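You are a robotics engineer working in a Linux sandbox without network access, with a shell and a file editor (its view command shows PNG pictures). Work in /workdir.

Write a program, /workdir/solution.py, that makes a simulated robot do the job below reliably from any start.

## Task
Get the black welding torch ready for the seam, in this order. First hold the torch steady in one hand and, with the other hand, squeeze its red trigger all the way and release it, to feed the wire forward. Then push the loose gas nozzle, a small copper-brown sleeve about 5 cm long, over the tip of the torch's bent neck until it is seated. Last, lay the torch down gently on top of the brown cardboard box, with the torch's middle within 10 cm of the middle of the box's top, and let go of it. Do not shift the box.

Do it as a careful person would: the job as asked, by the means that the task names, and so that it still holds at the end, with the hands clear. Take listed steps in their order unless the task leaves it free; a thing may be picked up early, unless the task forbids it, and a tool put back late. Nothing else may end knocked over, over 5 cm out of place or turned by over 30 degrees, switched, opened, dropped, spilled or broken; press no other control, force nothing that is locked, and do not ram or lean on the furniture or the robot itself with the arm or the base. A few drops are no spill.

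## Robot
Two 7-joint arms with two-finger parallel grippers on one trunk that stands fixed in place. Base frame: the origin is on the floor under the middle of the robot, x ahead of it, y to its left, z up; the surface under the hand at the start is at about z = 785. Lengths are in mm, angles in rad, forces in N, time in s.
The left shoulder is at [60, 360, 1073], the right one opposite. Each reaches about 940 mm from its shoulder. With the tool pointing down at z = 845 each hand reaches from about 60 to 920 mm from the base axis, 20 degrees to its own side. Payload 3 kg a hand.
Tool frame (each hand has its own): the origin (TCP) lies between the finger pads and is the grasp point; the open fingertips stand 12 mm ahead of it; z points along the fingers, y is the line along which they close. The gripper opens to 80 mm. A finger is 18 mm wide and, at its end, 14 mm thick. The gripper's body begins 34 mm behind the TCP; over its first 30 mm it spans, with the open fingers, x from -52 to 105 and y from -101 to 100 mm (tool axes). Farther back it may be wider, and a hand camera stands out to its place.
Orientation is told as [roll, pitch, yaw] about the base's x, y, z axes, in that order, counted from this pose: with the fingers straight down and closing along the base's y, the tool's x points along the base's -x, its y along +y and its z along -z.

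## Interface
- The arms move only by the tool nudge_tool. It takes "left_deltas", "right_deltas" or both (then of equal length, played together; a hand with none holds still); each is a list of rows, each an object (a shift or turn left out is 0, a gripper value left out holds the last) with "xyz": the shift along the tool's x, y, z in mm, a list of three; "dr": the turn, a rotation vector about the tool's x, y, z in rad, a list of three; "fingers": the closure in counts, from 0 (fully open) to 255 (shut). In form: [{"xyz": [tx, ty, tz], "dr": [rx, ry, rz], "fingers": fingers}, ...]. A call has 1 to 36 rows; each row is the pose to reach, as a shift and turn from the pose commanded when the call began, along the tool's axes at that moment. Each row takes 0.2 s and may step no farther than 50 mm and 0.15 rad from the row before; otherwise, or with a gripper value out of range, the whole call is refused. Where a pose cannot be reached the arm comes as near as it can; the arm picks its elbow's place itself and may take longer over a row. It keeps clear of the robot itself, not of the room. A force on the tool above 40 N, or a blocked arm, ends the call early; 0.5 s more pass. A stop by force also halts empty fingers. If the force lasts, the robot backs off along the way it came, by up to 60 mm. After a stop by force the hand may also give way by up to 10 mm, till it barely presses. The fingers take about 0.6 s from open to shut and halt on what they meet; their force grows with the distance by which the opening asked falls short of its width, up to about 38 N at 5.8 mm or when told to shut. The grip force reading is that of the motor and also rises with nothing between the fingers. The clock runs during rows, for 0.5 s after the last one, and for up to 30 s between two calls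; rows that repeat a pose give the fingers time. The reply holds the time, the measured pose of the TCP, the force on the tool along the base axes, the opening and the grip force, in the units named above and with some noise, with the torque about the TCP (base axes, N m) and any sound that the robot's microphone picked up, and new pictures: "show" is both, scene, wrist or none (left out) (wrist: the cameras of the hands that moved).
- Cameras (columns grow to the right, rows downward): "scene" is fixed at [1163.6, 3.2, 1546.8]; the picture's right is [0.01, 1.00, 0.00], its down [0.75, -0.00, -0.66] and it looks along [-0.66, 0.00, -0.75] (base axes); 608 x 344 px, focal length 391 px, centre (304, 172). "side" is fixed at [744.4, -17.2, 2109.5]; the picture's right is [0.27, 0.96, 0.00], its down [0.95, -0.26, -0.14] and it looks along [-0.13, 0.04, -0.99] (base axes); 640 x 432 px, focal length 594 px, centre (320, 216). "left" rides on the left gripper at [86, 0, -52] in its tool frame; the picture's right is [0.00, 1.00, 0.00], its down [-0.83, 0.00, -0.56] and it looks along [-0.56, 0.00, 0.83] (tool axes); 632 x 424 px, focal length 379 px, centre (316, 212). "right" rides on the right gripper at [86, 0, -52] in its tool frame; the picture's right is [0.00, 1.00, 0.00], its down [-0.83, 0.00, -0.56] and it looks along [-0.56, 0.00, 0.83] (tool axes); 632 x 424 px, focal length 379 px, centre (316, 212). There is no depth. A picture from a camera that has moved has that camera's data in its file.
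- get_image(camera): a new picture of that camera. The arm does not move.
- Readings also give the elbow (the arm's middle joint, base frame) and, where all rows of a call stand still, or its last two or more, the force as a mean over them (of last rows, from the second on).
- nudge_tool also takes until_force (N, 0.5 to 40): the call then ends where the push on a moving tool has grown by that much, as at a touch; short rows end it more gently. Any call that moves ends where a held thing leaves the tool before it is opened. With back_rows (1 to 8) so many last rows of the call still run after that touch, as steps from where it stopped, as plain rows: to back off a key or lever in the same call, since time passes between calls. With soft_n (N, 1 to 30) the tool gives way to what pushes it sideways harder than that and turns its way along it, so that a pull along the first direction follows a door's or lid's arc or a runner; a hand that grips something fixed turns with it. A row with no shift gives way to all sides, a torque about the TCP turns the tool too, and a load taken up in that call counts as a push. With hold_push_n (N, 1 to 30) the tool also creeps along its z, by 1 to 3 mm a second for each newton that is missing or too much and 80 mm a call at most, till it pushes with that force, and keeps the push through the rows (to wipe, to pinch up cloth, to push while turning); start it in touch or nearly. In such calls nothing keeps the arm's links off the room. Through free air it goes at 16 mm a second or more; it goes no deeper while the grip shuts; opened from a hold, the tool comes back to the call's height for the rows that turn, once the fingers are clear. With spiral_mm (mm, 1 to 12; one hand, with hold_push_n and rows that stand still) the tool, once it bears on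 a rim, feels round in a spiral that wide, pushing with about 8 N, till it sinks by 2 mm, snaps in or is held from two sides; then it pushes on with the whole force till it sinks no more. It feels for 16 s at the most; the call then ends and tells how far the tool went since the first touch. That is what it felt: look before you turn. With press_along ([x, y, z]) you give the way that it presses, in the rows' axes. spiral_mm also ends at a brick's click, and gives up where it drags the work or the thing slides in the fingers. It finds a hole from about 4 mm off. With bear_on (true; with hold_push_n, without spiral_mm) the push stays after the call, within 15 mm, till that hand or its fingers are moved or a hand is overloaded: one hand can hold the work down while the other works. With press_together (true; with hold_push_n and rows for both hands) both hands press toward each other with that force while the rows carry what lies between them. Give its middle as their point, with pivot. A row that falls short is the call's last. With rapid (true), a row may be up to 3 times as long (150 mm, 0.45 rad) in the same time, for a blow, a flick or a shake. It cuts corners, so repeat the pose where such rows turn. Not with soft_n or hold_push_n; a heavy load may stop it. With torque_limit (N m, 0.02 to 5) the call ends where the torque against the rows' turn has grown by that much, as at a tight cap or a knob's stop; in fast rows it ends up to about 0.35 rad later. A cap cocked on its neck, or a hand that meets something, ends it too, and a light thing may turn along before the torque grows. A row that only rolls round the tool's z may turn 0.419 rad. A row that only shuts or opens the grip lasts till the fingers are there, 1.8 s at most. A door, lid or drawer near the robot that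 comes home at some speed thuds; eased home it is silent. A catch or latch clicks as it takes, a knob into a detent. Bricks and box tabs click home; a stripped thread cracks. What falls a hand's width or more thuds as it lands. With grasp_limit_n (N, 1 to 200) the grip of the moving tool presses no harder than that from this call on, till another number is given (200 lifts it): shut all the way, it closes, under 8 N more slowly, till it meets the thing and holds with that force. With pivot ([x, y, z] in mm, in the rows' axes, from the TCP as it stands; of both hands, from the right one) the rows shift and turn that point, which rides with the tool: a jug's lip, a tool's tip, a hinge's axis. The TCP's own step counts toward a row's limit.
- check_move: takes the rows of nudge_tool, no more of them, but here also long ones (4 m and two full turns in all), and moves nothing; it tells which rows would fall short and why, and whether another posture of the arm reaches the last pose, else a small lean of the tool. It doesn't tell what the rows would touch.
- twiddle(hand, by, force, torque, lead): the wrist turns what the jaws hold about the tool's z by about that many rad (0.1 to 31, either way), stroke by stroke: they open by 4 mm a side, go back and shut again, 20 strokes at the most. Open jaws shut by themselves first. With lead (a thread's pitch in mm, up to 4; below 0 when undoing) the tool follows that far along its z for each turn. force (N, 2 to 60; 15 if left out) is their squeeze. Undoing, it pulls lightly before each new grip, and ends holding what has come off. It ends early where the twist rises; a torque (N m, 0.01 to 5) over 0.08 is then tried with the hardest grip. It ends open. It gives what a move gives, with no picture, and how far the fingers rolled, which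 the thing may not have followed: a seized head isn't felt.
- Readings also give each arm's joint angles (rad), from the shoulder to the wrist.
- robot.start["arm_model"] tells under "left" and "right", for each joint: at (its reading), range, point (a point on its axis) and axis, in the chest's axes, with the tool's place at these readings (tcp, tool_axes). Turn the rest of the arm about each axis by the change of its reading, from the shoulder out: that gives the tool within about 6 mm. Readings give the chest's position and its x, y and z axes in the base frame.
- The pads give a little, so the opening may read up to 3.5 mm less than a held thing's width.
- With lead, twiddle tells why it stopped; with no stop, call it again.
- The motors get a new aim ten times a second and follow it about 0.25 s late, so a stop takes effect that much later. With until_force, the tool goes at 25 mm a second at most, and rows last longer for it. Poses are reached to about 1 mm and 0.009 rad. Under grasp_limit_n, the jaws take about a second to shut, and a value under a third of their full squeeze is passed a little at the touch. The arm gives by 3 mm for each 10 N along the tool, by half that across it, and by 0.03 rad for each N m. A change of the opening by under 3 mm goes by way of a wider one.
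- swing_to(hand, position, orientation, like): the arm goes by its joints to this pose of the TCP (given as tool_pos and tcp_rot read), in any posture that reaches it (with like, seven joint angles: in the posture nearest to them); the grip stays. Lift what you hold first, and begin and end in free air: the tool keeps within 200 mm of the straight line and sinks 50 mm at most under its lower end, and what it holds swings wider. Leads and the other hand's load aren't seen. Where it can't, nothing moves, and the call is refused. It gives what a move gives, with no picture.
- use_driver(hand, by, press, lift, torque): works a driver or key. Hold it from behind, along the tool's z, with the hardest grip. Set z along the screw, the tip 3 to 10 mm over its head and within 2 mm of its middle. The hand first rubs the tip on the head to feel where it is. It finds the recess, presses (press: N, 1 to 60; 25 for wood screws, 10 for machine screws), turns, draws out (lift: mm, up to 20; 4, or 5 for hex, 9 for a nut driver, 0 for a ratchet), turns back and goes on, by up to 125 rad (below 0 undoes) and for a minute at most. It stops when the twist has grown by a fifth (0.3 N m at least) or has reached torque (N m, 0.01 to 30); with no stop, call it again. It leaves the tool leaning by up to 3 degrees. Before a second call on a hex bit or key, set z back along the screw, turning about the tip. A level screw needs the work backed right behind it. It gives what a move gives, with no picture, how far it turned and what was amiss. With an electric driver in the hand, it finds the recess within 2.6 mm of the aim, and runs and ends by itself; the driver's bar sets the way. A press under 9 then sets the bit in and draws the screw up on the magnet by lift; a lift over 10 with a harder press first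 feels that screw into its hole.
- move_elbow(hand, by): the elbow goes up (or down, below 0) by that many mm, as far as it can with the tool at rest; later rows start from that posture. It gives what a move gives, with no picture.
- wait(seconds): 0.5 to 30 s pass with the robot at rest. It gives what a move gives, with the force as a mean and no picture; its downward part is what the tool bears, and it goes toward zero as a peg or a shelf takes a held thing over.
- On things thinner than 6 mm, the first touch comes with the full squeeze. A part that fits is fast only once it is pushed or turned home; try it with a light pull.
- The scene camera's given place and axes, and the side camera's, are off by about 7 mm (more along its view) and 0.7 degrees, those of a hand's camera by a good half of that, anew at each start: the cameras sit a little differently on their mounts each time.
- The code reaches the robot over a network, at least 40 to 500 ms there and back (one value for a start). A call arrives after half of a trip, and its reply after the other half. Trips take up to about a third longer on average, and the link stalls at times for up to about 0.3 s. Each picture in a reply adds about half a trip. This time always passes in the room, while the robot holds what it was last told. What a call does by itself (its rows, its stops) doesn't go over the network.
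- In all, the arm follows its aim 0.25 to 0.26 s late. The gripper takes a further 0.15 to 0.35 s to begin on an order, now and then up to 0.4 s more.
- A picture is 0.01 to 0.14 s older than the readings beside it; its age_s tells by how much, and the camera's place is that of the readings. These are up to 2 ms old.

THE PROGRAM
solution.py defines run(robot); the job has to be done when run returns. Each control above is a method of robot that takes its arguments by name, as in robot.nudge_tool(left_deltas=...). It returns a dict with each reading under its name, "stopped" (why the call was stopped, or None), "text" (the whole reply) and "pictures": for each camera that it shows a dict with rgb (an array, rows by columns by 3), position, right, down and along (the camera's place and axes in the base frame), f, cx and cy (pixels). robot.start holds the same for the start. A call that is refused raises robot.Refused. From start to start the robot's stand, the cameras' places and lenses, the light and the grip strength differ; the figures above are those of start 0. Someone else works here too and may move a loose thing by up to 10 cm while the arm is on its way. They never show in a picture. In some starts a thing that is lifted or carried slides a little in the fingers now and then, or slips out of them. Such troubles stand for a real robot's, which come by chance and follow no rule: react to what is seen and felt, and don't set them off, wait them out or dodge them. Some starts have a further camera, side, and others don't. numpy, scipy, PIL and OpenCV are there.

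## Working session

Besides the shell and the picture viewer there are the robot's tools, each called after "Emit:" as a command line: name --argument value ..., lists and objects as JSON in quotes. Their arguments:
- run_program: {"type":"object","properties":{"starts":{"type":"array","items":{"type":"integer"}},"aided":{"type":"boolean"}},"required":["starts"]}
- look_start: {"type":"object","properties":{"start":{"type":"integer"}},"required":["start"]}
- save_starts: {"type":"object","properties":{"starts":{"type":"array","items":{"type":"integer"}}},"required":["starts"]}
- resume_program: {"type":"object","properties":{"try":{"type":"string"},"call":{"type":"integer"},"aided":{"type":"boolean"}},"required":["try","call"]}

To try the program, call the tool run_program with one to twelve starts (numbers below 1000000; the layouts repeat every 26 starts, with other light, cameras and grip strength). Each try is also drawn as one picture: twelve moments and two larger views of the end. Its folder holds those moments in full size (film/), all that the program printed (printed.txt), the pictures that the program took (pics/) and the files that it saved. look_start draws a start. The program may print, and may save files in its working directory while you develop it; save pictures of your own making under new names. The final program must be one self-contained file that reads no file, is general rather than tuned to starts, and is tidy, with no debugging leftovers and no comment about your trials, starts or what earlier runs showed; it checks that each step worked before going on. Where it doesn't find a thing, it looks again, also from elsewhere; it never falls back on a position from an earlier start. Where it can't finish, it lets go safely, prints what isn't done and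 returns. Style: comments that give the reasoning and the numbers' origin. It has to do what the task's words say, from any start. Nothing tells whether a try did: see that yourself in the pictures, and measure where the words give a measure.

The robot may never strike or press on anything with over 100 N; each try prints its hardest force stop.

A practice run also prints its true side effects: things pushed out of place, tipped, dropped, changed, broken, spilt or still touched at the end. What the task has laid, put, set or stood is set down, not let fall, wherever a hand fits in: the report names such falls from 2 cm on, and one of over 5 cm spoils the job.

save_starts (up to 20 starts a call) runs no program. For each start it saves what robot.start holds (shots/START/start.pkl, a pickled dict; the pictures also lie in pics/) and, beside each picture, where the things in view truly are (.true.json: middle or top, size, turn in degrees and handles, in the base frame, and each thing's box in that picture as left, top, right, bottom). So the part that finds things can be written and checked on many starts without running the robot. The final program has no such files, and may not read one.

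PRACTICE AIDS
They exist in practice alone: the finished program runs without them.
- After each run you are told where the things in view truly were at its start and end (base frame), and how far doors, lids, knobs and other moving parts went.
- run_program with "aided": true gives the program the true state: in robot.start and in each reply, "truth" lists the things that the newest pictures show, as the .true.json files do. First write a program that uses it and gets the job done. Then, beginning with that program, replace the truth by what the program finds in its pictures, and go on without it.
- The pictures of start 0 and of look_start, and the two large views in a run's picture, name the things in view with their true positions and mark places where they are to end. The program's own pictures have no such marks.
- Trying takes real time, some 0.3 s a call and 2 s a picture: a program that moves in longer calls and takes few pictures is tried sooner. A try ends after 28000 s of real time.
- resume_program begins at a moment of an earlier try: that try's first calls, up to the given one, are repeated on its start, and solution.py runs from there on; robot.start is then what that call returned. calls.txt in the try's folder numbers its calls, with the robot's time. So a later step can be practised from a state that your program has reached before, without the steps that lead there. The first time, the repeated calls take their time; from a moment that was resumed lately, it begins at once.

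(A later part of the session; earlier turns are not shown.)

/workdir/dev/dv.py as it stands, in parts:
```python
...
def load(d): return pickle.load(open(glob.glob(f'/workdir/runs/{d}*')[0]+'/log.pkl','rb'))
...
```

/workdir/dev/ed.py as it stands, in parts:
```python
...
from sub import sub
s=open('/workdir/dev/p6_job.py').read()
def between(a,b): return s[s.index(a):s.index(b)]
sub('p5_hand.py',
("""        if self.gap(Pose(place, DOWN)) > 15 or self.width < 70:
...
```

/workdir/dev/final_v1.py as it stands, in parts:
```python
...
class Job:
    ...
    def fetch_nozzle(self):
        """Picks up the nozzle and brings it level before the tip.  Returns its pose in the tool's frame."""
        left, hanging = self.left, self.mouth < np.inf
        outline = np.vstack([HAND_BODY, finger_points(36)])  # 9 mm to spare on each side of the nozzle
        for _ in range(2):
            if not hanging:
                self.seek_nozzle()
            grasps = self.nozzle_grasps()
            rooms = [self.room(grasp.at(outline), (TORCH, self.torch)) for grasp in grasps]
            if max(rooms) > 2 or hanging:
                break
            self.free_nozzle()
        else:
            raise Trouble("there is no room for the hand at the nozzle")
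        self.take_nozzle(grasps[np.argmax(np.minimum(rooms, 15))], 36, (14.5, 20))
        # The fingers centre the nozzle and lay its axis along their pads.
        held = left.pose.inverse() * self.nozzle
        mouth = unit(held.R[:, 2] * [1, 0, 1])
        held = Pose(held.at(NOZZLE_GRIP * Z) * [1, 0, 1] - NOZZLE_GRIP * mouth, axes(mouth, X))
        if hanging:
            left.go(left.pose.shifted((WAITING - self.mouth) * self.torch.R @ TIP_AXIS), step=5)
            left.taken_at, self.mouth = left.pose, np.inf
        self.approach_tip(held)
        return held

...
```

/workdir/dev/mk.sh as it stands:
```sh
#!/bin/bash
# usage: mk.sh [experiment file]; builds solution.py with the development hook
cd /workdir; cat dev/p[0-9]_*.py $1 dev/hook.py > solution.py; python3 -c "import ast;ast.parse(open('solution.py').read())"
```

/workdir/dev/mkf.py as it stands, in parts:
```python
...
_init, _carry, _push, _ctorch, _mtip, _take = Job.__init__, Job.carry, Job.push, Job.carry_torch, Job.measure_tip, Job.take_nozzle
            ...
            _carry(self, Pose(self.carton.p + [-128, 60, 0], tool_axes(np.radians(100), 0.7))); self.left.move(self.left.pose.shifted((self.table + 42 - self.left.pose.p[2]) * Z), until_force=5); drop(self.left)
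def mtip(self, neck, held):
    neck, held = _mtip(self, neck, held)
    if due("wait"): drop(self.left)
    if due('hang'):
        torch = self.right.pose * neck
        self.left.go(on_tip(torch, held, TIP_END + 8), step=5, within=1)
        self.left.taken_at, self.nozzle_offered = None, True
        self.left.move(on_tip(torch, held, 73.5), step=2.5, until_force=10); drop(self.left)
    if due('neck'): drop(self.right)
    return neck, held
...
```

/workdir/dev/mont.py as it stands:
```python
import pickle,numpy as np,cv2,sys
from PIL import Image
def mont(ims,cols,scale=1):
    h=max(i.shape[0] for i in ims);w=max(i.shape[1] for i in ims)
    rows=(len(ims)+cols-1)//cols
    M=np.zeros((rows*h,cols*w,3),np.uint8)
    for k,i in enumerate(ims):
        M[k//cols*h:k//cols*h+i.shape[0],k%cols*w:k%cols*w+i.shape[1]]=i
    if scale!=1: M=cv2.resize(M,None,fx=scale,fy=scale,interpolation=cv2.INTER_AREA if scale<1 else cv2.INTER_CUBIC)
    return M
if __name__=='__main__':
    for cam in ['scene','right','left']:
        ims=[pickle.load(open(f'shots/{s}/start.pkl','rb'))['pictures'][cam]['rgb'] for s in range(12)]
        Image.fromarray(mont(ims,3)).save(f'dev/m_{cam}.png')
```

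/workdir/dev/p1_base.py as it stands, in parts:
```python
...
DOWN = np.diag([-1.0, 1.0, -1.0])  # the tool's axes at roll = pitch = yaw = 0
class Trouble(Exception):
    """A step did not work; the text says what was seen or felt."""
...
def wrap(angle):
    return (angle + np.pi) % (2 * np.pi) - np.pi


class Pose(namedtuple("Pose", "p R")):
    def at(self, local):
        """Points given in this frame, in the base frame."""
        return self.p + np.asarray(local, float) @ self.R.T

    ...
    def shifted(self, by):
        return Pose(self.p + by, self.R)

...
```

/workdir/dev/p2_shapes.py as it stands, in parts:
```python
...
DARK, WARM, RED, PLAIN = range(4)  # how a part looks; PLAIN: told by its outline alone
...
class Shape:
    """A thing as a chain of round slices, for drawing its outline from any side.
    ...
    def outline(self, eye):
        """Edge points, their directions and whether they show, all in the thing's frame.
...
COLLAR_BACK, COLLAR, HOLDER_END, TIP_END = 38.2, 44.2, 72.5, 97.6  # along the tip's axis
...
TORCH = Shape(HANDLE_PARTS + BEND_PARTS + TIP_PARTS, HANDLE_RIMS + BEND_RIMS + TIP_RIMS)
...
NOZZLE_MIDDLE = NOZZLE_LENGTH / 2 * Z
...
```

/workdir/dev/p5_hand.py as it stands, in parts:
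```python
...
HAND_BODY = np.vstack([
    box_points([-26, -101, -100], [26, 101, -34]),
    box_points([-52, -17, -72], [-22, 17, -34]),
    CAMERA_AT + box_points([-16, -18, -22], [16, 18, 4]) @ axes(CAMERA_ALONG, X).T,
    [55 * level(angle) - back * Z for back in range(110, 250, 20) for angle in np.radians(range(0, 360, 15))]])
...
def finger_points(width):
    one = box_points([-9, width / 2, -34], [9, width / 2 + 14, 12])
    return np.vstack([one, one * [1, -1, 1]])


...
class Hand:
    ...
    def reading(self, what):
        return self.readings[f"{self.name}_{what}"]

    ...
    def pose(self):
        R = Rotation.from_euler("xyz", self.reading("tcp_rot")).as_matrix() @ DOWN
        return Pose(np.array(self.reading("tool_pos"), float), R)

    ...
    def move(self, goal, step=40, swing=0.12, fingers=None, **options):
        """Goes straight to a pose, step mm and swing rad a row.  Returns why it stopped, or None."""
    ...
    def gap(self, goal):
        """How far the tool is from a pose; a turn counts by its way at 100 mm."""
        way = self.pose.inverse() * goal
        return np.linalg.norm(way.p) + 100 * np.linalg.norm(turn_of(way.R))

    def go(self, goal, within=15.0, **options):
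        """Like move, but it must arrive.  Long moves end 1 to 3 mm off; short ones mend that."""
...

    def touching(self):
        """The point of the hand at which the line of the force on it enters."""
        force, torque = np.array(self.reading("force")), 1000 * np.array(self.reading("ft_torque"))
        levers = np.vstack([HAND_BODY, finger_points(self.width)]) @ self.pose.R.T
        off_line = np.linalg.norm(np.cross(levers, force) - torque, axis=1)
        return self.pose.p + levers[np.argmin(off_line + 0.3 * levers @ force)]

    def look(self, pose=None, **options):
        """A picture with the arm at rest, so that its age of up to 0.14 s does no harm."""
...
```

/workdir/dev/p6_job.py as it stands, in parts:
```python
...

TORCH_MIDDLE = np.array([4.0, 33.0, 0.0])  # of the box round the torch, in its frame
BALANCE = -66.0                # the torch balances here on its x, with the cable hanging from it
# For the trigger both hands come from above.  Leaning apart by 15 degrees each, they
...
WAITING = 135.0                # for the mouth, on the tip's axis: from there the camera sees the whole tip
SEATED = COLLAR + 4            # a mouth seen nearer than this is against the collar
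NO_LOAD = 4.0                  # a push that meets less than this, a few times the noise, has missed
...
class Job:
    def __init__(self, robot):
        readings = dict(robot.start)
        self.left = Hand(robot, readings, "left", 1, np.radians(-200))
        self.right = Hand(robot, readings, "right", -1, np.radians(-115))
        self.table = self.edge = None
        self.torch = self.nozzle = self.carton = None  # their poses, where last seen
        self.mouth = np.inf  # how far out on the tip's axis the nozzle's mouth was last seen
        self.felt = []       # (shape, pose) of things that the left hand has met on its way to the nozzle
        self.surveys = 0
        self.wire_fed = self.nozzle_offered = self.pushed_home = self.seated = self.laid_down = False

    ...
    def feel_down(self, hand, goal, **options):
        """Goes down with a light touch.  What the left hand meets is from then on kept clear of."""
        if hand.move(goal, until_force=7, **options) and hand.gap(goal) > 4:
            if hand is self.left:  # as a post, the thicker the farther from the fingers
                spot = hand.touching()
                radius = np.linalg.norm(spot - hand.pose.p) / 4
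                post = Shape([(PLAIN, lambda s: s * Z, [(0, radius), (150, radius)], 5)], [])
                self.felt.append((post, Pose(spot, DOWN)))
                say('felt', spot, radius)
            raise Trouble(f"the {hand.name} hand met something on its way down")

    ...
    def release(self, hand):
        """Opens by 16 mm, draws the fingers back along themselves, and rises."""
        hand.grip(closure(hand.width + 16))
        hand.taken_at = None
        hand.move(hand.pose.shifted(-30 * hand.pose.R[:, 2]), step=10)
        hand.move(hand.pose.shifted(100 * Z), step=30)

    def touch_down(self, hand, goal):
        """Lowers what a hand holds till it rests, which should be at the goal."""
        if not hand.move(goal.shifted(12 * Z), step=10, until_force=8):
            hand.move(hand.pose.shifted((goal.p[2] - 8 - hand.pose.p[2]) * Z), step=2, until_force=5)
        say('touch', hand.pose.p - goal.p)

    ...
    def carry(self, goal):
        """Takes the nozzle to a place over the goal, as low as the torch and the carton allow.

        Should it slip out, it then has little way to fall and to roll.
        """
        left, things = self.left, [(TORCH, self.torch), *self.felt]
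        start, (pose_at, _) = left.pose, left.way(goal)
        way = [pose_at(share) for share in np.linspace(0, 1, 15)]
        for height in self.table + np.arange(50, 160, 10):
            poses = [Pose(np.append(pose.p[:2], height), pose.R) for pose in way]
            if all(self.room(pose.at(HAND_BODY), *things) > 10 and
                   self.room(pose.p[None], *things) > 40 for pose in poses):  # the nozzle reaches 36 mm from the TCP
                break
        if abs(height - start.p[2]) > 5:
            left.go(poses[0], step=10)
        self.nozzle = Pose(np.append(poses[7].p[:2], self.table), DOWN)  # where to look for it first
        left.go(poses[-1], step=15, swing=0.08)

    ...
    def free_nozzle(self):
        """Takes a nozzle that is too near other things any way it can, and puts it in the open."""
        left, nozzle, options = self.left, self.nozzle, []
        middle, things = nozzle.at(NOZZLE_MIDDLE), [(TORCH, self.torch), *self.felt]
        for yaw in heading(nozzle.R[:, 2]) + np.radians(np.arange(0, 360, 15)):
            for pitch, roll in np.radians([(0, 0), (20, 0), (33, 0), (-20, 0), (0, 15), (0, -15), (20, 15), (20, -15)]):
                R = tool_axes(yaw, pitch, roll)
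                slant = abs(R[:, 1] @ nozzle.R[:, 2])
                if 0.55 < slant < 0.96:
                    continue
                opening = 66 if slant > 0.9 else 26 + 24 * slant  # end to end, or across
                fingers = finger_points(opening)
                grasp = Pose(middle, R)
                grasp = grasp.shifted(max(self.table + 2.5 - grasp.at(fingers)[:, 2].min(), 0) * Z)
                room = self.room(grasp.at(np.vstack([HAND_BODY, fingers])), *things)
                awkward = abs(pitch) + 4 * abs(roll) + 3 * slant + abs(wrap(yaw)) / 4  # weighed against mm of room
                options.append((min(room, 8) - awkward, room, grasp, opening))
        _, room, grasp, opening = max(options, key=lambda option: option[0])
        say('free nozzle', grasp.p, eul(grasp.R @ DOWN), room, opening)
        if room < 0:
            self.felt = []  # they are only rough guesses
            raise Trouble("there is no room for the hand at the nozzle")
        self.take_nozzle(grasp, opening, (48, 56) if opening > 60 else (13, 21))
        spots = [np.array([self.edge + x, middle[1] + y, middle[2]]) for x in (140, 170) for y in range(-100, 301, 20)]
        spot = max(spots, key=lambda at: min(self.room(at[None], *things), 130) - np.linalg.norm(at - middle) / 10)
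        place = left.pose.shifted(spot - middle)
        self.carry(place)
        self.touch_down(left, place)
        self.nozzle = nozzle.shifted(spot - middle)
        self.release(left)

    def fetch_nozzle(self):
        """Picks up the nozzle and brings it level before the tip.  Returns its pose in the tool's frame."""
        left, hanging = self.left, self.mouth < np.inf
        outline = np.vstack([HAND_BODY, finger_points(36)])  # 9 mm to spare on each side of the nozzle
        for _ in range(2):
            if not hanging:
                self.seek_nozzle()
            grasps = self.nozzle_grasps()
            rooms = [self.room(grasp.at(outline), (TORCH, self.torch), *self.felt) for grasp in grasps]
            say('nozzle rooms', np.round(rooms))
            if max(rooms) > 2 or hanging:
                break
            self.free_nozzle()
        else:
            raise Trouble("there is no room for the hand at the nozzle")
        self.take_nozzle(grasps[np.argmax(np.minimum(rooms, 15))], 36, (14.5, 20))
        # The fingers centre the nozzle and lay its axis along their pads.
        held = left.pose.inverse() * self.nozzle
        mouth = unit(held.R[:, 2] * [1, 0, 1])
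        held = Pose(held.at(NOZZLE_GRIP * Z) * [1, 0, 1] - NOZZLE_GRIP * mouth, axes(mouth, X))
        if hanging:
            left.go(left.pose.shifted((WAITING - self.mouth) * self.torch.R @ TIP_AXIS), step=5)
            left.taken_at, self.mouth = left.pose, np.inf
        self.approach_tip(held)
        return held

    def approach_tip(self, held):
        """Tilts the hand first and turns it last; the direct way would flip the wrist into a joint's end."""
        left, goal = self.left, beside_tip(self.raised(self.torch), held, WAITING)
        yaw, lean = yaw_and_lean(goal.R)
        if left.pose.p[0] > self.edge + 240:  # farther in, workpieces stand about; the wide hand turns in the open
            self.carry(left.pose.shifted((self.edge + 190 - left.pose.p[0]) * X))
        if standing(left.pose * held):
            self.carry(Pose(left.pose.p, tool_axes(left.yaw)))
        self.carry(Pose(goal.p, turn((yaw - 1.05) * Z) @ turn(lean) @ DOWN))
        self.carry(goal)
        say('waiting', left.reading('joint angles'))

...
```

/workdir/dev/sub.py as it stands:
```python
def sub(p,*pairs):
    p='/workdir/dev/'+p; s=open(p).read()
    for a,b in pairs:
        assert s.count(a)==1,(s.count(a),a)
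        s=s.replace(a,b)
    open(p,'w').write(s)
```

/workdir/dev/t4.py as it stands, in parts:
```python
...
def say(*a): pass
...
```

View /workdir/dev/v.png

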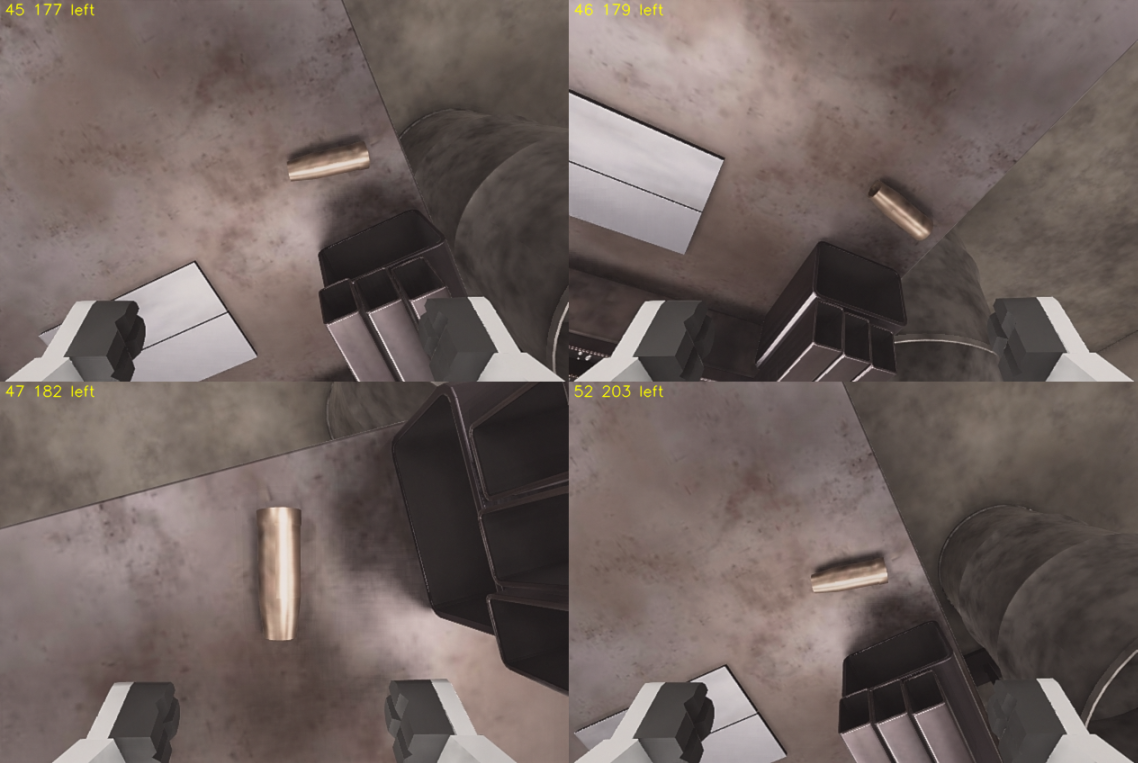

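```bash
cd /workdir; python3 - <<'E'
s=open('dev/mkf.py').read()
s=s.replace("def mtip(self, neck, held):\n    neck, held = _mtip(self, neck, held)","def mtip(self, neck, held, missed):\n    neck, held = _mtip(self, neck, held, missed)")
open('dev/mkf.py','w').write(s)
E
cat > dev/e13.py <<'E'


_init0 = Job.__init__
def _init(self, robot):
    _init0(self, robot); self.wire_fed = True
    self.left.posture = [0.194, 0.026, 0.089, 2.128, -0.003, 0.988, 0.284]
    self.right.posture = [0.239, -0.154, 0.091, 2.272, 0.016, 1.021, 0.321]
Job.__init__ = _init
E
dev/mk.sh dev/e13.py; sed -n 130,152p runs/030_start410/calls.txt
```

```text
130 295.9 s nudge_tool
131 298.8 s nudge_tool
132 299.8 s nudge_tool
133 305.0 s nudge_tool
134 306.1 s nudge_tool
135 309.0 s nudge_tool
136 310.0 s nudge_tool
137 315.7 s nudge_tool
138 316.7 s nudge_tool
139 319.6 s nudge_tool
140 320.7 s nudge_tool
141 326.9 s nudge_tool
142 327.9 s nudge_tool
143 330.8 s nudge_tool
144 331.8 s nudge_tool
145 339.4 s nudge_tool
146 341.4 s nudge_tool
147 342.5 s nudge_tool
148 344.9 s nudge_tool
149 347.0 s nudge_tool
150 348.4 s nudge_tool
151 350.2 s nudge_tool
152 352.1 s nudge_tool
```

Emit:
resume_program --try "030_start410" --call 151

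```text
start 410: the program ran to its end; ended at 749 s after 164 calls; force stops 0; side effects: none; picture: runs/032_start410/film.png
truly, at the start (base frame, mm): welding torch middle [532.0, -74.0, 804.0], turned -90.0 degrees; torch trigger middle [552.0, -84.0, 803.0], turned to -0.0 degrees (shut 0.0, open 8.0); wire carton middle [790.0, -10.0, 820.0], turned -90.0 degrees; gas nozzle middle [600.0, 220.0, 811.0], turned -90.0 degrees; butt joint plate middle [764.0, 240.0, 787.0], turned -90.0 degrees; angle bracket middle [787.0, -200.0, 804.0], turned -90.0 degrees; fillet base plate middle [770.0, -200.0, 787.0], turned -90.0 degrees; butt joint plate middle [816.0, 240.0, 787.0], turned -90.0 degrees; box section offcut middle [830.0, 442.0, 812.0], turned 0.0 degrees; near frame rail middle [945.0, -158.0, 869.0], turned -90.0 degrees
truly, at the end (base frame, mm): welding torch middle [733.0, 13.0, 865.0], turned -134.0 degrees; torch trigger middle [741.0, -8.0, 867.0], turned to -0.0 degrees (shut 0.0, open 8.0); wire carton middle [790.0, -10.0, 820.0], turned -90.0 degrees; torch cable middle [504.0, -590.0, 776.0]; gas nozzle middle [727.0, 181.0, 859.0], turned -148.0 degrees; box section offcut middle [830.0, 442.0, 812.0], turned 0.0 degrees; butt joint plate middle [764.0, 240.0, 787.0], turned -90.0 degrees; angle bracket middle [787.0, -200.0, 804.0], turned -90.0 degrees; fillet base plate middle [770.0, -200.0, 787.0], turned -90.0 degrees; butt joint plate middle [816.0, 240.0, 787.0], turned -90.0 degrees
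truly, parts that move: torch trigger turns from 0 (shut) to 8 (open) degrees: -0 at the start, -0 to 8 on the way, -0 at the end; near clamp arm turns from 0 (shut) to 85 (open) degrees: 1.3 at the start, 1.3 to 1.3 on the way, 1.3 at the end; near clamp handle turns from 0 (shut) to 60 (open) degrees: -0 at the start, -0 to -0 on the way, -0 at the end
The wire is fed, the nozzle is seated and the torch lies on the box.
```

```bash
cd /workdir; cat dev/sm.sh; grep '#' runs/032_start410/trace.txt | cut -c1-220; grep -E "stopped" runs/032_start410/trace.txt | cut -c1-200
```

```text
#!/bin/bash
# sm.sh run-prefix [pattern]: the notes of each try
for d in /workdir/runs/$1*; do echo "== $(basename $d)"; grep -a "#" $d/trace.txt | grep -av "truth w" | grep -aE "${2:-TROUBLE|STEP}" | sed -e 's/  */ /g' -e 's/^ # //' -e 's/\[ /[/g' -e 's/, /,/g'| cut -c1-${3:-130} | tr '\n' ';' ; echo; done
  # STEP survey
  # mount [0.68 1.15 4.29 0.26 5.23 6.5 ] 784.89 1139
  # mount [ 3.13  1.   -4.03  3.92  3.96  2.28] 785.19 653
  # survey 784.89 448.0 [595.09  33.87 837.65] [790.33  -9.92 854.1 ] [587.62 -45.65 803.23]
  # seek carton [790.36  -9.51 853.54] [ 0.1  0.1 -0.1] 0.94
  # seek torch [587.47 -45.75 802.94] [-0.1  2.  82.3] 0.77
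  # STEP fit_nozzle
  # swung right [0.159, -0.176, -0.236, 2.323, -0.051, 0.99, -0.044] [ 540.3 -400.1 1049.7]
  # seek nozzle [555.58 -41.07 837.8 ] [ 180.    0. -180.] 0.52
  # seek nozzle [564.07 -31.69 837.93] [180.   0. 180.] 0.38
  # seek nozzle [580.41 -13.9  837.95] [-180.   -0.  180.] 0.43
  # seek nozzle [550.87 123.8  838.03] [-180.    0.  180.] 0.34
  # seek nozzle [597.38 144.42 837.91] [-180.   -0.  180.] 0.34
  # seek nozzle [544.92 -52.58 837.81] [ 180.   -0. -180.] 0.43
  # seek nozzle None None 0.0
  # seek nozzle [706.69 412.58 793.52] [  -1.7  -90.  -102.5] 0.88
  # nozzle rooms [205.]
  # nozzle check [-0.03 -0.71  0.04] 0.94 [-0.171, 0.595, 0.234, 1.864, -1.016, 0.852, -1.042]
  # waiting [-0.141, 0.297, 0.476, 2.443, 1.71, 0.133, 0.916]
  # check [ 0.53 -0.01  0.06] [-0.1  0.5 -0.2] 0.67 room 5.05 [0.539, 0.456, 0.141, 1.929, -0.379, 0.674, -0.49]
  # wide fit [1.35 0.18 0.01] [-0.1  2.5 -0. ] 1.0
  # held nozzle [ 0.36  0.16 -0.26] [-0.1  0.2 -0. ] 1.0 17.1
  # tip [ 1.88  2.24 -4.61] [-3.8  0.5 -1. ] 0.91 [505.86 192.13 823.44]
  # entered 65.67 None
  # push 24 18.44 27.19 
  # on tip 59.06 59.12 score 6.68 1.0
  # press at [548.87 143.93 822.88] []
  # push 9 19.94 44.64 
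  # push 12 22.98 42.29 
  # push 15 17.93 37.43 
  # push 18 17.64 34.87 
  # push 21 17.51 31.75  snap
  # swung left [0.15, -0.178, -0.227, 2.325, -0.047, 0.986, -0.047] [ 540.1  400.  1050. ]
  # touch [0.  0.2 1.3]
  # seek carton [790.55  -9.74 853.56] [ 0.   0.1 -0.1] 0.95
  # seek torch [587.   -45.9  803.23] [ 0.1  1.5 81.6] 0.74
  # on tip 46.86 47.02 score 6.23 0.82
  # STEP lay_on_carton
  # check [-1.   -0.27  0.12] [-0.   0.5 -0.2] 0.69 room 13.27 [0.529, 0.257, -0.054, 2.224, -0.124, 0.6, -0.846]
  # held [ 0.73 -2.02  0.41] [-3.2  9.2 -0.5] 0.63
  # carton again [-0.7  -0.09  0.12] 0.82
  # touch [1.15 1.08 3.9 ]
  # seek carton [790.51  -9.66 853.34] [-0.   0.  -0.1] 0.88
  # seek torch [764.97   3.12 873.52] [-10.7  -0.2  84.9] 0.69
  # middle on the carton [-57.51  19.57  14.02]
  # STEP None
117 644.2 r touch_down<fit_nozzle  n12 [596.7  23.9 806.2] [-12   2  82] F [-0.5, -0.5, -3.2] T [-0.02, -0.01, -0.01] w 13.2 39.1  stopped in row 8 (right hand): the force on the tool changed by as mu
149 718.0 r touch_down<set_torch_down n13 [767.3 -57.7 875.4] [-3 -9 80] F [-0.6, -0.8, -5.6] T [-0.13, -0.1, 0.21] w 34.5 39.1  stopped in row 8 (right hand): the force on the tool changed by as much
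```

```bash
cd /workdir; cat dev/dv.py; for d in runs/02[6-9]* runs/03[12]*; do grep -a -A1 "# on tip" $d/trace.txt | grep -a -B1 "STEP lay_on" | grep -a "on tip" | awk -v d=$d '{print d, $4,$5,$7,$8}'; done; grep -ah "# on tip" runs/02[6-9]*/trace.txt | awk '{printf "%s ", $5}'; nproc
```

```text
import sys,pickle,glob,time
sys.path.insert(0,'/workdir/dev')
from mont import mont
from PIL import Image
for f in sorted(glob.glob('/workdir/dev/p[0-9]_*.py')): exec(compile(open(f).read(),f,'exec'))
np.set_printoptions(precision=3,suppress=True,linewidth=170)
def rpy2R(r): return Rotation.from_euler('xyz',r).as_matrix()@DOWN
def toolpose(l,h): return Pose(np.array(l['last'][h+'_tool_pos']),rpy2R(l['last'][h+'_tcp_rot']))
def fingers_(pose,w):
    out=[]
    for s in (1,-1):
        out.append(pose.at([[x,s*y,z] for x in(-14,14) for y in (w/2-4,w/2+19) for z in (17,-14)]+[[x,s*y,-34] for x in (-15,15) for y in (w/2,w/2+32)]))
    return out
def mkview(l,mount=np.zeros(6)):
    h=l['cam']
    return View(l['pic'],mount,fingers_(toolpose(l,h),l['last'][h+'_gripper_width']) if h in('left','right') else ())
def overlay(view,items,scale=1,crop=None):
    im=view.picture['rgb'].copy(); im[view.clear==0]//=2
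    im=cv2.resize(im,None,fx=scale,fy=scale,interpolation=cv2.INTER_CUBIC); allp=[]
    for shape,pose in items:
        _,px,n,sh=(a[0] for a in project_outline(shape,view,pose.p[None],pose.R[None]))
        for q in px[sh]: cv2.circle(im,tuple((((q+.5)*scale-.5)*16).round().astype(int).tolist()),10 if scale<2 else 14,(0,255,0),-1,cv2.LINE_AA,4)
        allp+=list(px[sh])
    if crop and allp:
        c=(np.min(allp,0)+np.max(allp,0))/2*scale
        im=cv2.getRectSubPix(im,crop,tuple(c.round()))
    return im
def save(ims,cols,scale=1): Image.fromarray(mont(ims,cols,scale)).save('/workdir/dev/v.png')

def lv(l):
    h=l['cam'];P=toolpose(l,h);w=l['last'][h+'_gripper_width']
    v=View(l['pic'],l['mount'],[P.at([[x,s*(w/2+y),z] for x in(-11,11) for y,z in((-2,14),(16,14),(-2,-34),(32,-34))]) for s in(1,-1)]);v.tool=P
    return v
def load(d): return pickle.load(open(glob.glob(f'/workdir/runs/{d}*')[0]+'/log.pkl','rb'))
def eul(R): return np.degrees(Rotation.from_matrix(R).as_euler('xyz')).round(1)
runs/027_start10 46.28 46.53 6.27 0.72
runs/027_start11 45.73 46.87 7.41 0.71
runs/027_start12 45.72 46.16 6.81 0.89
runs/027_start7 44.97 45.01 6.26 0.87
runs/027_start8 44.52 45.37 6.84 0.89
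runs/027_start9 46.46 46.72 6.83 0.8
runs/028_start13 46.18 45.86 6.66 0.75
runs/028_start14 45.47 46.42 7.12 0.95
runs/028_start15 45.32 45.92 7.33 0.95
runs/028_start16 45.31 45.87 7.35 0.89
runs/028_start17 46.02 46.11 6.75 0.85
runs/028_start9 45.46 45.39 7.34 0.86
runs/029_start17 45.31 45.57 6.69 0.89
runs/029_start18 45.26 45.93 7.16 0.9
runs/029_start19 45.91 45.88 5.89 0.89
runs/029_start20 45.07 45.62 5.71 0.76
runs/029_start21 45.72 45.88 6.29 0.88
runs/029_start22 45.2 46.06 6.26 0.84
runs/031_start407 45.87 45.92 6.55 0.83
runs/031_start410 44.84 45.37 6.36 0.93
runs/032_start410 46.86 47.02 6.23 0.82
89.22 95.42 47.58 49.52 46.51 61.47 57.36 44.39 60.33 43.7 44.52 47.78 60.12 46.53 46.87 60.18 46.16 45.01 74.77 45.37 59.18 46.72 59.37 45.86 62.07 62.99 46.42 57.35 45.92 45.87 47.36 46.97 45.45 46.11 45.39 44.28 45.57 62.03 61.22 45.93 58.19 45.88 60.88 61.16 45.62 45.88 53.92 46.06 2
```

```bash
cd /workdir; cat >> dev/e13.py <<'E'
_app = Job.approach_tip
ONCE = [1]
def _approach(self, held):
    if ONCE:
        ONCE.pop(); left = self.left
        place = left.taken_at.shifted([22, -8, 0])
        left.go(left.pose.shifted(20 * Z)); left.go(place.shifted(20 * Z)); self.touch_down(left, place)
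        self.nozzle = self.nozzle.shifted([22, -8, 0]); self.release(left)
        raise Trouble('induced')
    _app(self, held)
Job.approach_tip = _approach
E
python3 - <<'E'
import sys; sys.path.insert(0,'dev')
from sub import sub
sub('p6_job.py',("SEATED = COLLAR + 4            #","SEATED = COLLAR + 5            #"))
E
dev/mk.sh dev/e13.py
```

```text
(no output)
```

Emit:
resume_program --try "030_start410" --call 151

```text
start 410: the program ran to its end; ended at 1014 s after 282 calls; force stops 0; side effects: none; picture: runs/033_start410/film.png
truly, at the start (base frame, mm): welding torch middle [532.0, -74.0, 804.0], turned -90.0 degrees; torch trigger middle [552.0, -84.0, 803.0], turned to -0.0 degrees (shut 0.0, open 8.0); wire carton middle [790.0, -10.0, 820.0], turned -90.0 degrees; gas nozzle middle [600.0, 220.0, 811.0], turned -90.0 degrees; butt joint plate middle [764.0, 240.0, 787.0], turned -90.0 degrees; angle bracket middle [787.0, -200.0, 804.0], turned -90.0 degrees; fillet base plate middle [770.0, -200.0, 787.0], turned -90.0 degrees; butt joint plate middle [816.0, 240.0, 787.0], turned -90.0 degrees; box section offcut middle [830.0, 442.0, 812.0], turned 0.0 degrees; near frame rail middle [945.0, -158.0, 869.0], turned -90.0 degrees
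truly, at the end (base frame, mm): welding torch middle [733.0, 9.0, 865.0], turned -134.0 degrees; torch trigger middle [741.0, -12.0, 867.0], turned to -0.0 degrees (shut 0.0, open 8.0); wire carton middle [790.0, -10.0, 820.0], turned -90.0 degrees; torch cable middle [504.0, -590.0, 777.0]; gas nozzle middle [727.0, 178.0, 860.0], turned -137.0 degrees; butt joint plate middle [764.0, 240.0, 787.0], turned -90.0 degrees; box section offcut middle [838.0, 446.0, 812.0], turned 1.0 degrees; angle bracket middle [787.0, -200.0, 804.0], turned -90.0 degrees; fillet base plate middle [770.0, -200.0, 787.0], turned -90.0 degrees; butt joint plate middle [816.0, 240.0, 787.0], turned -90.0 degrees
truly, parts that move: torch trigger turns from 0 (shut) to 8 (open) degrees: -0 at the start, -0 to -0 on the way, -0 at the end; near clamp arm turns from 0 (shut) to 85 (open) degrees: 1.3 at the start, 1.3 to 1.3 on the way, 1.3 at the end; near clamp handle turns from 0 (shut) to 60 (open) degrees: -0 at the start, -0 to -0 on the way, -0 at the end
Trying again: induced
Trying again: the left hand met something on its way down
Trying again: the left hand met something on its way down
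Trying again: the left hand met something on its way down
Trying again: there is no room for the hand at the nozzle
The wire is fed, the nozzle is seated and the torch lies on the box.
```

```bash
cd /workdir; grep -aE '#|stopped' runs/033_start410/trace.txt | cut -c1-170 | sed -n 15,75p
```

```text
  # seek nozzle [443.38 399.64 838.18] [-180.   -0. -180.] 0.22
  # seek nozzle [706.62 412.34 793.8 ] [  -3.4  -90.  -100.7] 0.94
  # nozzle rooms [205.]
  # nozzle check [ 0.09 -0.08 -0.  ] 0.96 [-0.171, 0.593, 0.232, 1.868, -1.016, 0.843, -1.04]
 72 543.0 l touch_down<_approach   n12 [735.3 421.6 804.4] [   0   33 -105] F [0.1, 1.0, -0.3] T [0.03, 0.02, 0.0] w 17.0 38.6  stopped in row 10 (left hand): the force o
  # touch [ 1.9  1.6 -0.4]
  # TROUBLE induced
  # swung left [0.15, -0.175, -0.227, 2.321, -0.045, 0.995, -0.045] [ 540.   399.9 1049.6]
  # seek carton [790.47  -9.82 853.8 ] [ 0.   0.  -0.1] 0.94
  # seek torch [587.81 -45.6  802.58] [-0.3  2.  82.4] 0.76
  # STEP fit_nozzle
  # seek nozzle [737.41 404.13 793.9 ] [  -3.6  -89.9 -101. ] 0.93
  # nozzle rooms [198.]
  # nozzle check [ 0.29 -0.17 -0.01] 0.98 [0.206, 0.656, -0.178, 1.773, -0.714, 0.742, -1.213]
 98 607.1 l feel_down<take         n7  [740.9 413.9 814.2] [   0   33 -105] F [0.2, 0.3, 0.6] T [-0.03, -0.01, -0.02] w 35.9 0.0  stopped in row 4 (left hand): the force 
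  # felt [719.85 355.17 814.33] 15.6
  # TROUBLE the left hand met something on its way down
  # seek carton [790.54  -9.78 853.84] [ 0.1  0.  -0. ] 0.94
  # seek torch [587.53 -45.93 803.06] [-0.1  2.  82.3] 0.77
  # STEP fit_nozzle
  # swung right [0.169, -0.18, -0.244, 2.323, -0.054, 0.991, -0.042] [ 539.6 -400.1 1050.4]
  # seek nozzle [737.28 404.05 793.98] [  -3.7  -89.9 -101.1] 0.93
  # nozzle rooms [-12.]
  # free nozzle [744.02 429.68 799.67] [ 0.   0.  75.3] 18.08 26.0
118 655.9 l feel_down<take_nozzle  n6  [745.6 429.8 892.6] [ 0  0 75] F [-0.6, 0.0, 0.9] T [-0.01, 0.01, 0.0] w 59.7 0.1  stopped in row 4 (left hand): the force on the t
  # felt [712.74 422.46 926.48] 11.94
  # TROUBLE the left hand met something on its way down
  # seek carton [790.33  -9.65 853.96] [ 0.   0.  -0.1] 0.92
  # seek torch [587.33 -46.27 803.24] [-0.1  2.  82.3] 0.77
  # STEP fit_nozzle
  # seek nozzle [737.23 404.07 793.71] [  -1.9  -89.9 -103. ] 0.92
  # nozzle rooms [-12.]
  # free nozzle [744.04 429.68 813.08] [-15.   20.  -14.9] 6.18 66
137 701.7 l feel_down<take_nozzle  n7  [762.8 438.3 886.7] [-14  20 -14] F [-0.5, 1.1, 0.7] T [0.03, -0.01, 0.01] w 65.7 0.6  stopped in row 5 (left hand): the force on t
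  # felt [767.86 469.73 878.58] 8.21
  # TROUBLE the left hand met something on its way down
  # seek carton [790.12 -10.02 854.09] [ 0.1  0.1 -0. ] 0.97
  # seek torch [587.5  -45.86 803.12] [-0.2  1.9 82.4] 0.76
  # STEP fit_nozzle
  # swung right [0.164, -0.176, -0.243, 2.323, -0.044, 0.99, -0.051] [ 539.8 -399.8 1049.8]
  # seek nozzle [737.11 404.19 793.98] [  -3.7  -89.9 -100.9] 0.92
  # nozzle rooms [-12.]
  # free nozzle [743.79 429.83 802.03] [ 0.  20.  60.4] -3.48 32.21
  # TROUBLE there is no room for the hand at the nozzle
  # seek carton [790.36  -9.87 853.97] [ 0.1  0.1 -0.1] 0.93
  # seek torch [587.38 -46.22 803.05] [-0.1  2.  82.3] 0.78
  # STEP fit_nozzle
  # seek nozzle [737.53 404.05 793.8 ] [  -3.5  -89.9 -101. ] 0.93
  # nozzle rooms [198.]
  # nozzle check [ 0.28 -0.04 -0.  ] 1.0 [0.063, 0.654, -0.01, 1.751, -0.833, 0.806, -1.15]
  # waiting [0.175, 0.269, 0.159, 2.449, 1.749, 0.208, 0.929]
  # check [ 0.35 -0.48  0.1 ] [-0.1  0.5 -0.1] 0.67 room 9.03 [0.709, 0.433, -0.028, 1.969, -0.33, 0.623, -0.499]
  # wide fit [-0.2   0.23  0.21] [-0.1  2.4 -0. ] 0.95
  # held nozzle [-0.12  0.23 -0.08] [-0.2 -0.1  0. ] 0.95 16.7
  # tip [ 2.71  2.88 -5.46] [-3.9  0.6 -1.1] 0.93 [506.38 193.16 822.18]
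  # wide fit [-2.9   0.18  0.06] [-0.1 -5.6  0. ] 0.95
  # held nozzle [-0.41  0.25  0.8 ] [-0.2 -0.2  0. ] 0.95 16.7
  # tip [-0.02 -0.07 -0.57] [1.2 0.4 0. ] 0.96 [505.82 192.45 833.63]
  # entered 64.3 None
  # push 24 20.04 28.46 
  # on tip 45.8 45.67 score 6.02 1.0
```

```bash
cd /workdir; python3 - <<'E'
import json,glob
t=json.load(open(glob.glob('/workdir/shots/20/pics/*side.true.json')[0])) if glob.glob('/workdir/shots/20/pics/*side.true.json') else json.load(open(glob.glob('/workdir/shots/20/pics/*scene.true.json')[0]))
t=t if isinstance(t,list) else t.get('things',t)
for x in t: print(x)
E
sed -n '/^11[0-9] /p;/^12[0-2] /p' runs/033_start410/trace.txt | cut -c1-170
```

```text
{'name': 'welding torch', 'centre': [532.0, -74.0, 804.0], 'size': [247.0, 37.0, 299.0], 'yaw': -90.0, 'tilt': 90, 'foot_top_z': [783.0, 824.0], 'box': [242, 246, 466, 293]}
{'name': 'torch trigger', 'centre': [552.0, -84.0, 803.0], 'handles': [[557.0, -98.0, 803.0]], 'moves': 'turns', 'axis': [0.01, 0.01, 1.0], 'pivot': [542.0, -65.0, 803.0], 'now': -0.0, 'shut_open': [0.0, 8.0], 'box': [354, 273, 385, 287]}
{'name': 'wire carton', 'centre': [790.0, -10.0, 820.0], 'size': [200.0, 200.0, 70.0], 'yaw': -90.0, 'tilt': 0, 'foot_top_z': [785.0, 855.0], 'box': [370, 83, 538, 246]}
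{'name': 'gas nozzle', 'centre': [600.0, 220.0, 811.0], 'size': [19.0, 19.0, 53.0], 'yaw': -90.0, 'tilt': 0, 'foot_top_z': [785.0, 838.0], 'box': [282, 118, 293, 137]}
{'name': 'butt joint plate', 'centre': [764.0, 240.0, 787.0], 'size': [150.0, 50.0, 4.0], 'yaw': -90.0, 'tilt': 0, 'foot_top_z': [785.0, 789.0], 'box': [323, 37, 387, 112]}
{'name': 'butt joint plate', 'centre': [816.0, 240.0, 787.0], 'size': [150.0, 50.0, 4.0], 'yaw': -90.0, 'tilt': 0, 'foot_top_z': [785.0, 789.0], 'box': [340, 22, 409, 97]}
{'name': 'box section offcut', 'centre': [830.0, 442.0, 812.0], 'size': [110.0, 80.0, 55.0], 'yaw': 0.0, 'tilt': 0, 'foot_top_z': [785.0, 840.0]}
{'name': 'angle bracket', 'centre': [787.0, -200.0, 804.0], 'size': [100.0, 30.0, 30.0], 'yaw': -90.0, 'tilt': 0, 'foot_top_z': [789.0, 819.0], 'box': [489, 227, 538, 282]}
{'name': 'fillet base plate', 'centre': [770.0, -200.0, 787.0], 'size': [130.0, 80.0, 4.0], 'yaw': -90.0, 'tilt': 0, 'foot_top_z': [785.0, 789.0], 'box': [464, 218, 546, 304]}
{'name': 'square tube', 'centre': [964.0, 412.0, 865.0], 'size': [400.0, 20.0, 30.0], 'yaw': 0.0, 'tilt': 0, 'foot_top_z': [850.0, 880.0]}
{'name': 'square tube', 'centre': [967.0, 433.0, 865.0], 'size': [400.0, 20.0, 30.0], 'yaw': 0.0, 'tilt': 0, 'foot_top_z': [850.0, 880.0]}
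{'name': 'square tube', 'centre': [970.0, 454.0, 865.0], 'size': [400.0, 20.0, 30.0], 'yaw': 0.0, 'tilt': 0, 'foot_top_z': [850.0, 880.0]}
110 634.0 r two_views<seek         n11 [ 477.4   -8.1 1010.1] [  0   0 -12] F [0.0, 0.8, 0.0] T [0.02, 0.02, 0.0] w 79.7 0.0    
111 635.1 r two_views<seek         n2  [ 477.5   -8.1 1010.1] [  0   0 -12] F [-0.1, 0.1, 0.8] T [0.02, -0.05, 0.0] w 79.7 0.2 pic   
112 639.6 r park<fit_nozzle        n12 [ 540.2 -399.6 1052.7] [0 0 0] F [0.1, -0.1, -0.4] T [0.0, 0.0, -0.04] w 79.7 0.1    
113 643.2 l two_views<seek         n8  [728.4 436.4 957.3] [  0  14 -26] F [-0.5, 0.1, -0.6] T [-0.01, -0.01, -0.01] w 80.0 0.0    
114 644.2 l two_views<seek         n2  [728.2 436.4 957.7] [  0  14 -26] F [0.1, 1.1, -0.4] T [0.03, 0.03, -0.01] w 80.0 0.1 pic   
115 647.1 l two_views<seek         n11 [690.4 396.5 946.3] [ 0 -4 32] F [-0.4, 0.4, -0.5] T [-0.02, 0.01, 0.01] w 80.0 0.0    
116 648.2 l two_views<seek         n2  [690.4 396.5 946.1] [ 0 -4 31] F [0.2, 0.1, 0.2] T [0.01, 0.02, 0.05] w 80.0 0.2 pic   
117 652.8 l take_nozzle<free_nozzle n9  [743.9 430.4 939.2] [ 0  0 75] F [-0.9, 0.6, -1.1] T [0.03, -0.03, 0.0] w 59.7 0.0    
118 655.9 l feel_down<take_nozzle  n6  [745.6 429.8 892.6] [ 0  0 75] F [-0.6, 0.0, 0.9] T [-0.01, 0.01, 0.0] w 59.7 0.1  stopped in row 4 (left hand): the force on the t
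119 657.1 l grip<release           n2  [745.8 429.8 891.7] [ 0  0 75] F [0.1, 0.3, 2.4] T [0.0, -0.11, -0.02] w 75.8 0.2    
120 658.9 l release<let_go         n6  [744.7 431.  920.4] [ 0  0 75] F [0.0, 1.0, 0.6] T [0.01, -0.03, 0.02] w 75.8 0.1    
121 660.8 l release<let_go         n6  [ 744.   430.  1020.4] [ 0  0 75] F [-0.1, 0.4, 0.2] T [0.0, -0.01, -0.02] w 75.8 0.0    
122 664.0 l park<park              n13 [ 540.4  397.3 1050.5] [0 0 0] F [-0.2, 0.0, -0.6] T [-0.05, 0.03, 0.01] w 79.8 0.1    
```

View /workdir/runs/033_start410/film.png

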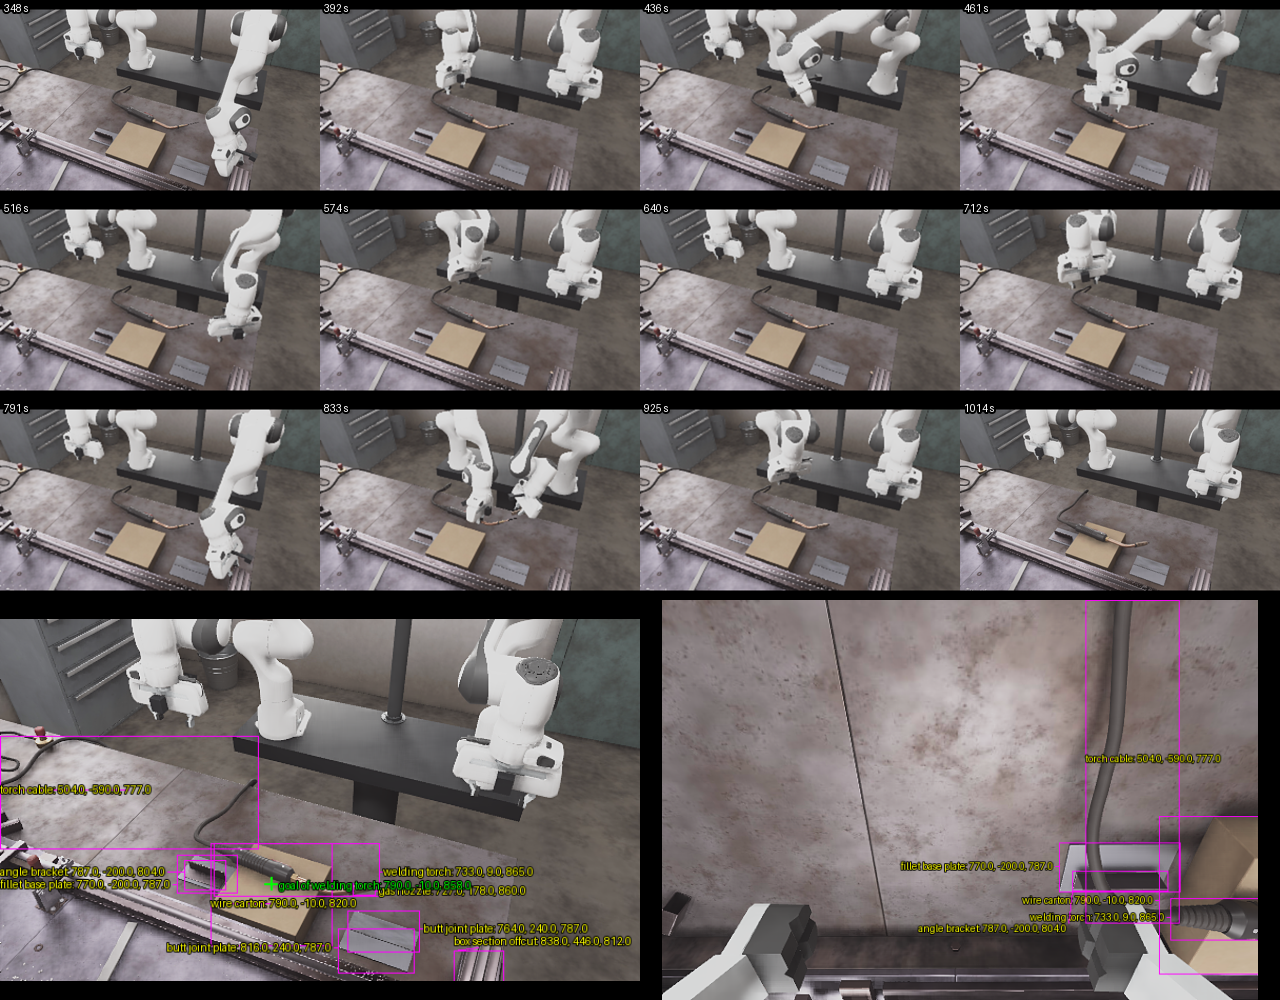

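```bash
cd /workdir; python3 - <<'E'
import sys; sys.path.insert(0,'dev')
from sub import sub
sub('p5_hand.py',('''    def touching(self):
        """The point of the hand at which the line of the force on it enters."""
        force, torque = np.array(self.reading("force")), 1000 * np.array(self.reading("ft_torque"))
        levers = np.vstack([HAND_BODY, finger_points(self.width)]) @ self.pose.R.T
        off_line = np.linalg.norm(np.cross(levers, force) - torque, axis=1)
        return self.pose.p + levers[np.argmin(off_line + 0.3 * levers @ force)]

''',''))
sub('p6_job.py',
('''        self.felt = []       # (shape, pose) of things that the left hand has met on its way to the nozzle
''','''        self.blocked = False  # whether something was in the way of the usual grasp on the nozzle
'''),
('''        self.mouth = np.inf  # how''','''        self.mouth = np.inf   # how'''),
('''        """Goes down with a light touch.  What the left hand meets is from then on kept clear of."""
        if hand.move(goal, until_force=7, **options) and hand.gap(goal) > 4:
            if hand is self.left:  # as a post, the thicker the farther from the fingers
                spot = hand.touching()
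                radius = np.linalg.norm(spot - hand.pose.p) / 4
                post = Shape([(PLAIN, lambda s: s * Z, [(0, radius), (150, radius)], 5)], [])
                self.felt.append((post, Pose(spot, DOWN)))
                say('felt', spot, radius)
''','''        """Goes down with a light touch, since the program knows only the torch, the nozzle and the carton."""
        if hand.move(goal, until_force=7, **options) and hand.gap(goal) > 4:
            if hand is self.left:  # the two ways to take the nozzle are then tried by turns
                self.blocked = not self.blocked
'''),
('''        left, things = self.left, [(TORCH, self.torch), *self.felt]
''','''        left, torch = self.left, (TORCH, self.torch)
'''),
('''self.room(pose.at(HAND_BODY), *things) > 10 and
                   self.room(pose.p[None], *things) > 40''','''self.room(pose.at(HAND_BODY), torch) > 10 and
                   self.room(pose.p[None], torch) > 40'''),
('''        middle, things = nozzle.at(NOZZLE_MIDDLE), [(TORCH, self.torch), *self.felt]
''','''        middle, torch = nozzle.at(NOZZLE_MIDDLE), (TORCH, self.torch)
'''),
('''                room = self.room(grasp.at(np.vstack([HAND_BODY, fingers])), *things)
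                awkward = abs(pitch) + 4 * abs(roll) + 3 * slant + abs(wrap(yaw)) / 4  # weighed against mm of room
''','''                outline = grasp.at(np.vstack([HAND_BODY, fingers]))
                room = self.room(outline, torch)
                awkward = abs(pitch) + 4 * abs(roll) + 3 * slant + abs(wrap(yaw)) / 4  # weighed against mm of room
                awkward += max(outline[:, 0].max() - self.edge - OPEN_STRIP, 0) / 10
'''),
('''            self.felt = []  # they are only rough guesses
''',''),
('''min(self.room(at[None], *things), 130)''','''min(self.room(at[None], torch), 130)'''),
('''        self.nozzle = nozzle.shifted(spot - middle)
''','''        self.nozzle, self.blocked = nozzle.shifted(spot - middle), False
'''),
('''(TORCH, self.torch), *self.felt) for grasp''','''(TORCH, self.torch)) for grasp'''),
('''            if max(rooms) > 2 or hanging:
''','''            if hanging or max(rooms) > 2 and not self.blocked:
'''),
('''        if left.pose.p[0] > self.edge + 240:  # farther in, workpieces stand about; the wide hand turns in the open
            self.carry(left.pose.shifted((self.edge + 190 - left.pose.p[0]) * X))
''','''        if left.pose.p[0] > self.edge + OPEN_STRIP - 60:  # the wide hand turns in the open
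            self.carry(left.pose.shifted((self.edge + OPEN_STRIP - 110 - left.pose.p[0]) * X))
'''),
('''
TORCH_MIDDLE =''','''OPEN_STRIP = 300.0  # so far from its edge the bench is free; farther in, workpieces stand about

TORCH_MIDDLE ='''))
E
grep -n "felt\|things" dev/p6_job.py; sed -i 's/\[22, -8, 0\]/[14, -4, 0]/g' dev/e13.py; dev/mk.sh dev/e13.py
```

```text
100:        """Looks how things stand, which also checks the step before.  None when all is done."""
232:    def room(self, points, *things):
233:        """The least distance of points from the carton and from things given as (shape, pose)."""
236:        gaps += [cdist(points, pose.at(shape.centre)) - shape.radius for shape, pose in things if pose]
464:        """Takes a nozzle that is too near other things any way it can, and puts it in the open."""
```

Emit:
resume_program --try "030_start410" --call 151

```text
start 410: the program ran to its end; ended at 994 s after 267 calls; force stops 0; side effects: none; picture: runs/034_start410/film.png
truly, at the start (base frame, mm): welding torch middle [532.0, -74.0, 804.0], turned -90.0 degrees; torch trigger middle [552.0, -84.0, 803.0], turned to -0.0 degrees (shut 0.0, open 8.0); wire carton middle [790.0, -10.0, 820.0], turned -90.0 degrees; gas nozzle middle [600.0, 220.0, 811.0], turned -90.0 degrees; butt joint plate middle [764.0, 240.0, 787.0], turned -90.0 degrees; angle bracket middle [787.0, -200.0, 804.0], turned -90.0 degrees; fillet base plate middle [770.0, -200.0, 787.0], turned -90.0 degrees; butt joint plate middle [816.0, 240.0, 787.0], turned -90.0 degrees; box section offcut middle [830.0, 442.0, 812.0], turned 0.0 degrees; near frame rail middle [945.0, -158.0, 869.0], turned -90.0 degrees
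truly, at the end (base frame, mm): welding torch middle [740.0, 15.0, 865.0], turned -136.0 degrees; torch trigger middle [746.0, -6.0, 867.0], turned to -0.0 degrees (shut 0.0, open 8.0); wire carton middle [790.0, -10.0, 820.0], turned -90.0 degrees; torch cable middle [502.0, -589.0, 777.0]; gas nozzle middle [742.0, 182.0, 859.0], turned -67.0 degrees; box section offcut middle [830.0, 442.0, 812.0], turned 0.0 degrees; butt joint plate middle [764.0, 240.0, 787.0], turned -90.0 degrees; angle bracket middle [787.0, -200.0, 804.0], turned -90.0 degrees; fillet base plate middle [770.0, -200.0, 787.0], turned -90.0 degrees; butt joint plate middle [816.0, 240.0, 787.0], turned -90.0 degrees
truly, parts that move: torch trigger turns from 0 (shut) to 8 (open) degrees: -0 at the start, -0 to -0 on the way, -0 at the end; near clamp arm turns from 0 (shut) to 85 (open) degrees: 1.3 at the start, 1.3 to 1.3 on the way, 1.3 at the end; near clamp handle turns from 0 (shut) to 60 (open) degrees: -0 at the start, -0 to -0 on the way, -0 at the end
Trying again: the left hand met something on its way down
Trying again: induced
Trying again: stopped in row 6 (left hand): the held thing left the tool; the commanded pose is now the measured one
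The wire is fed, the nozzle is seated and the torch lies on the box.
```

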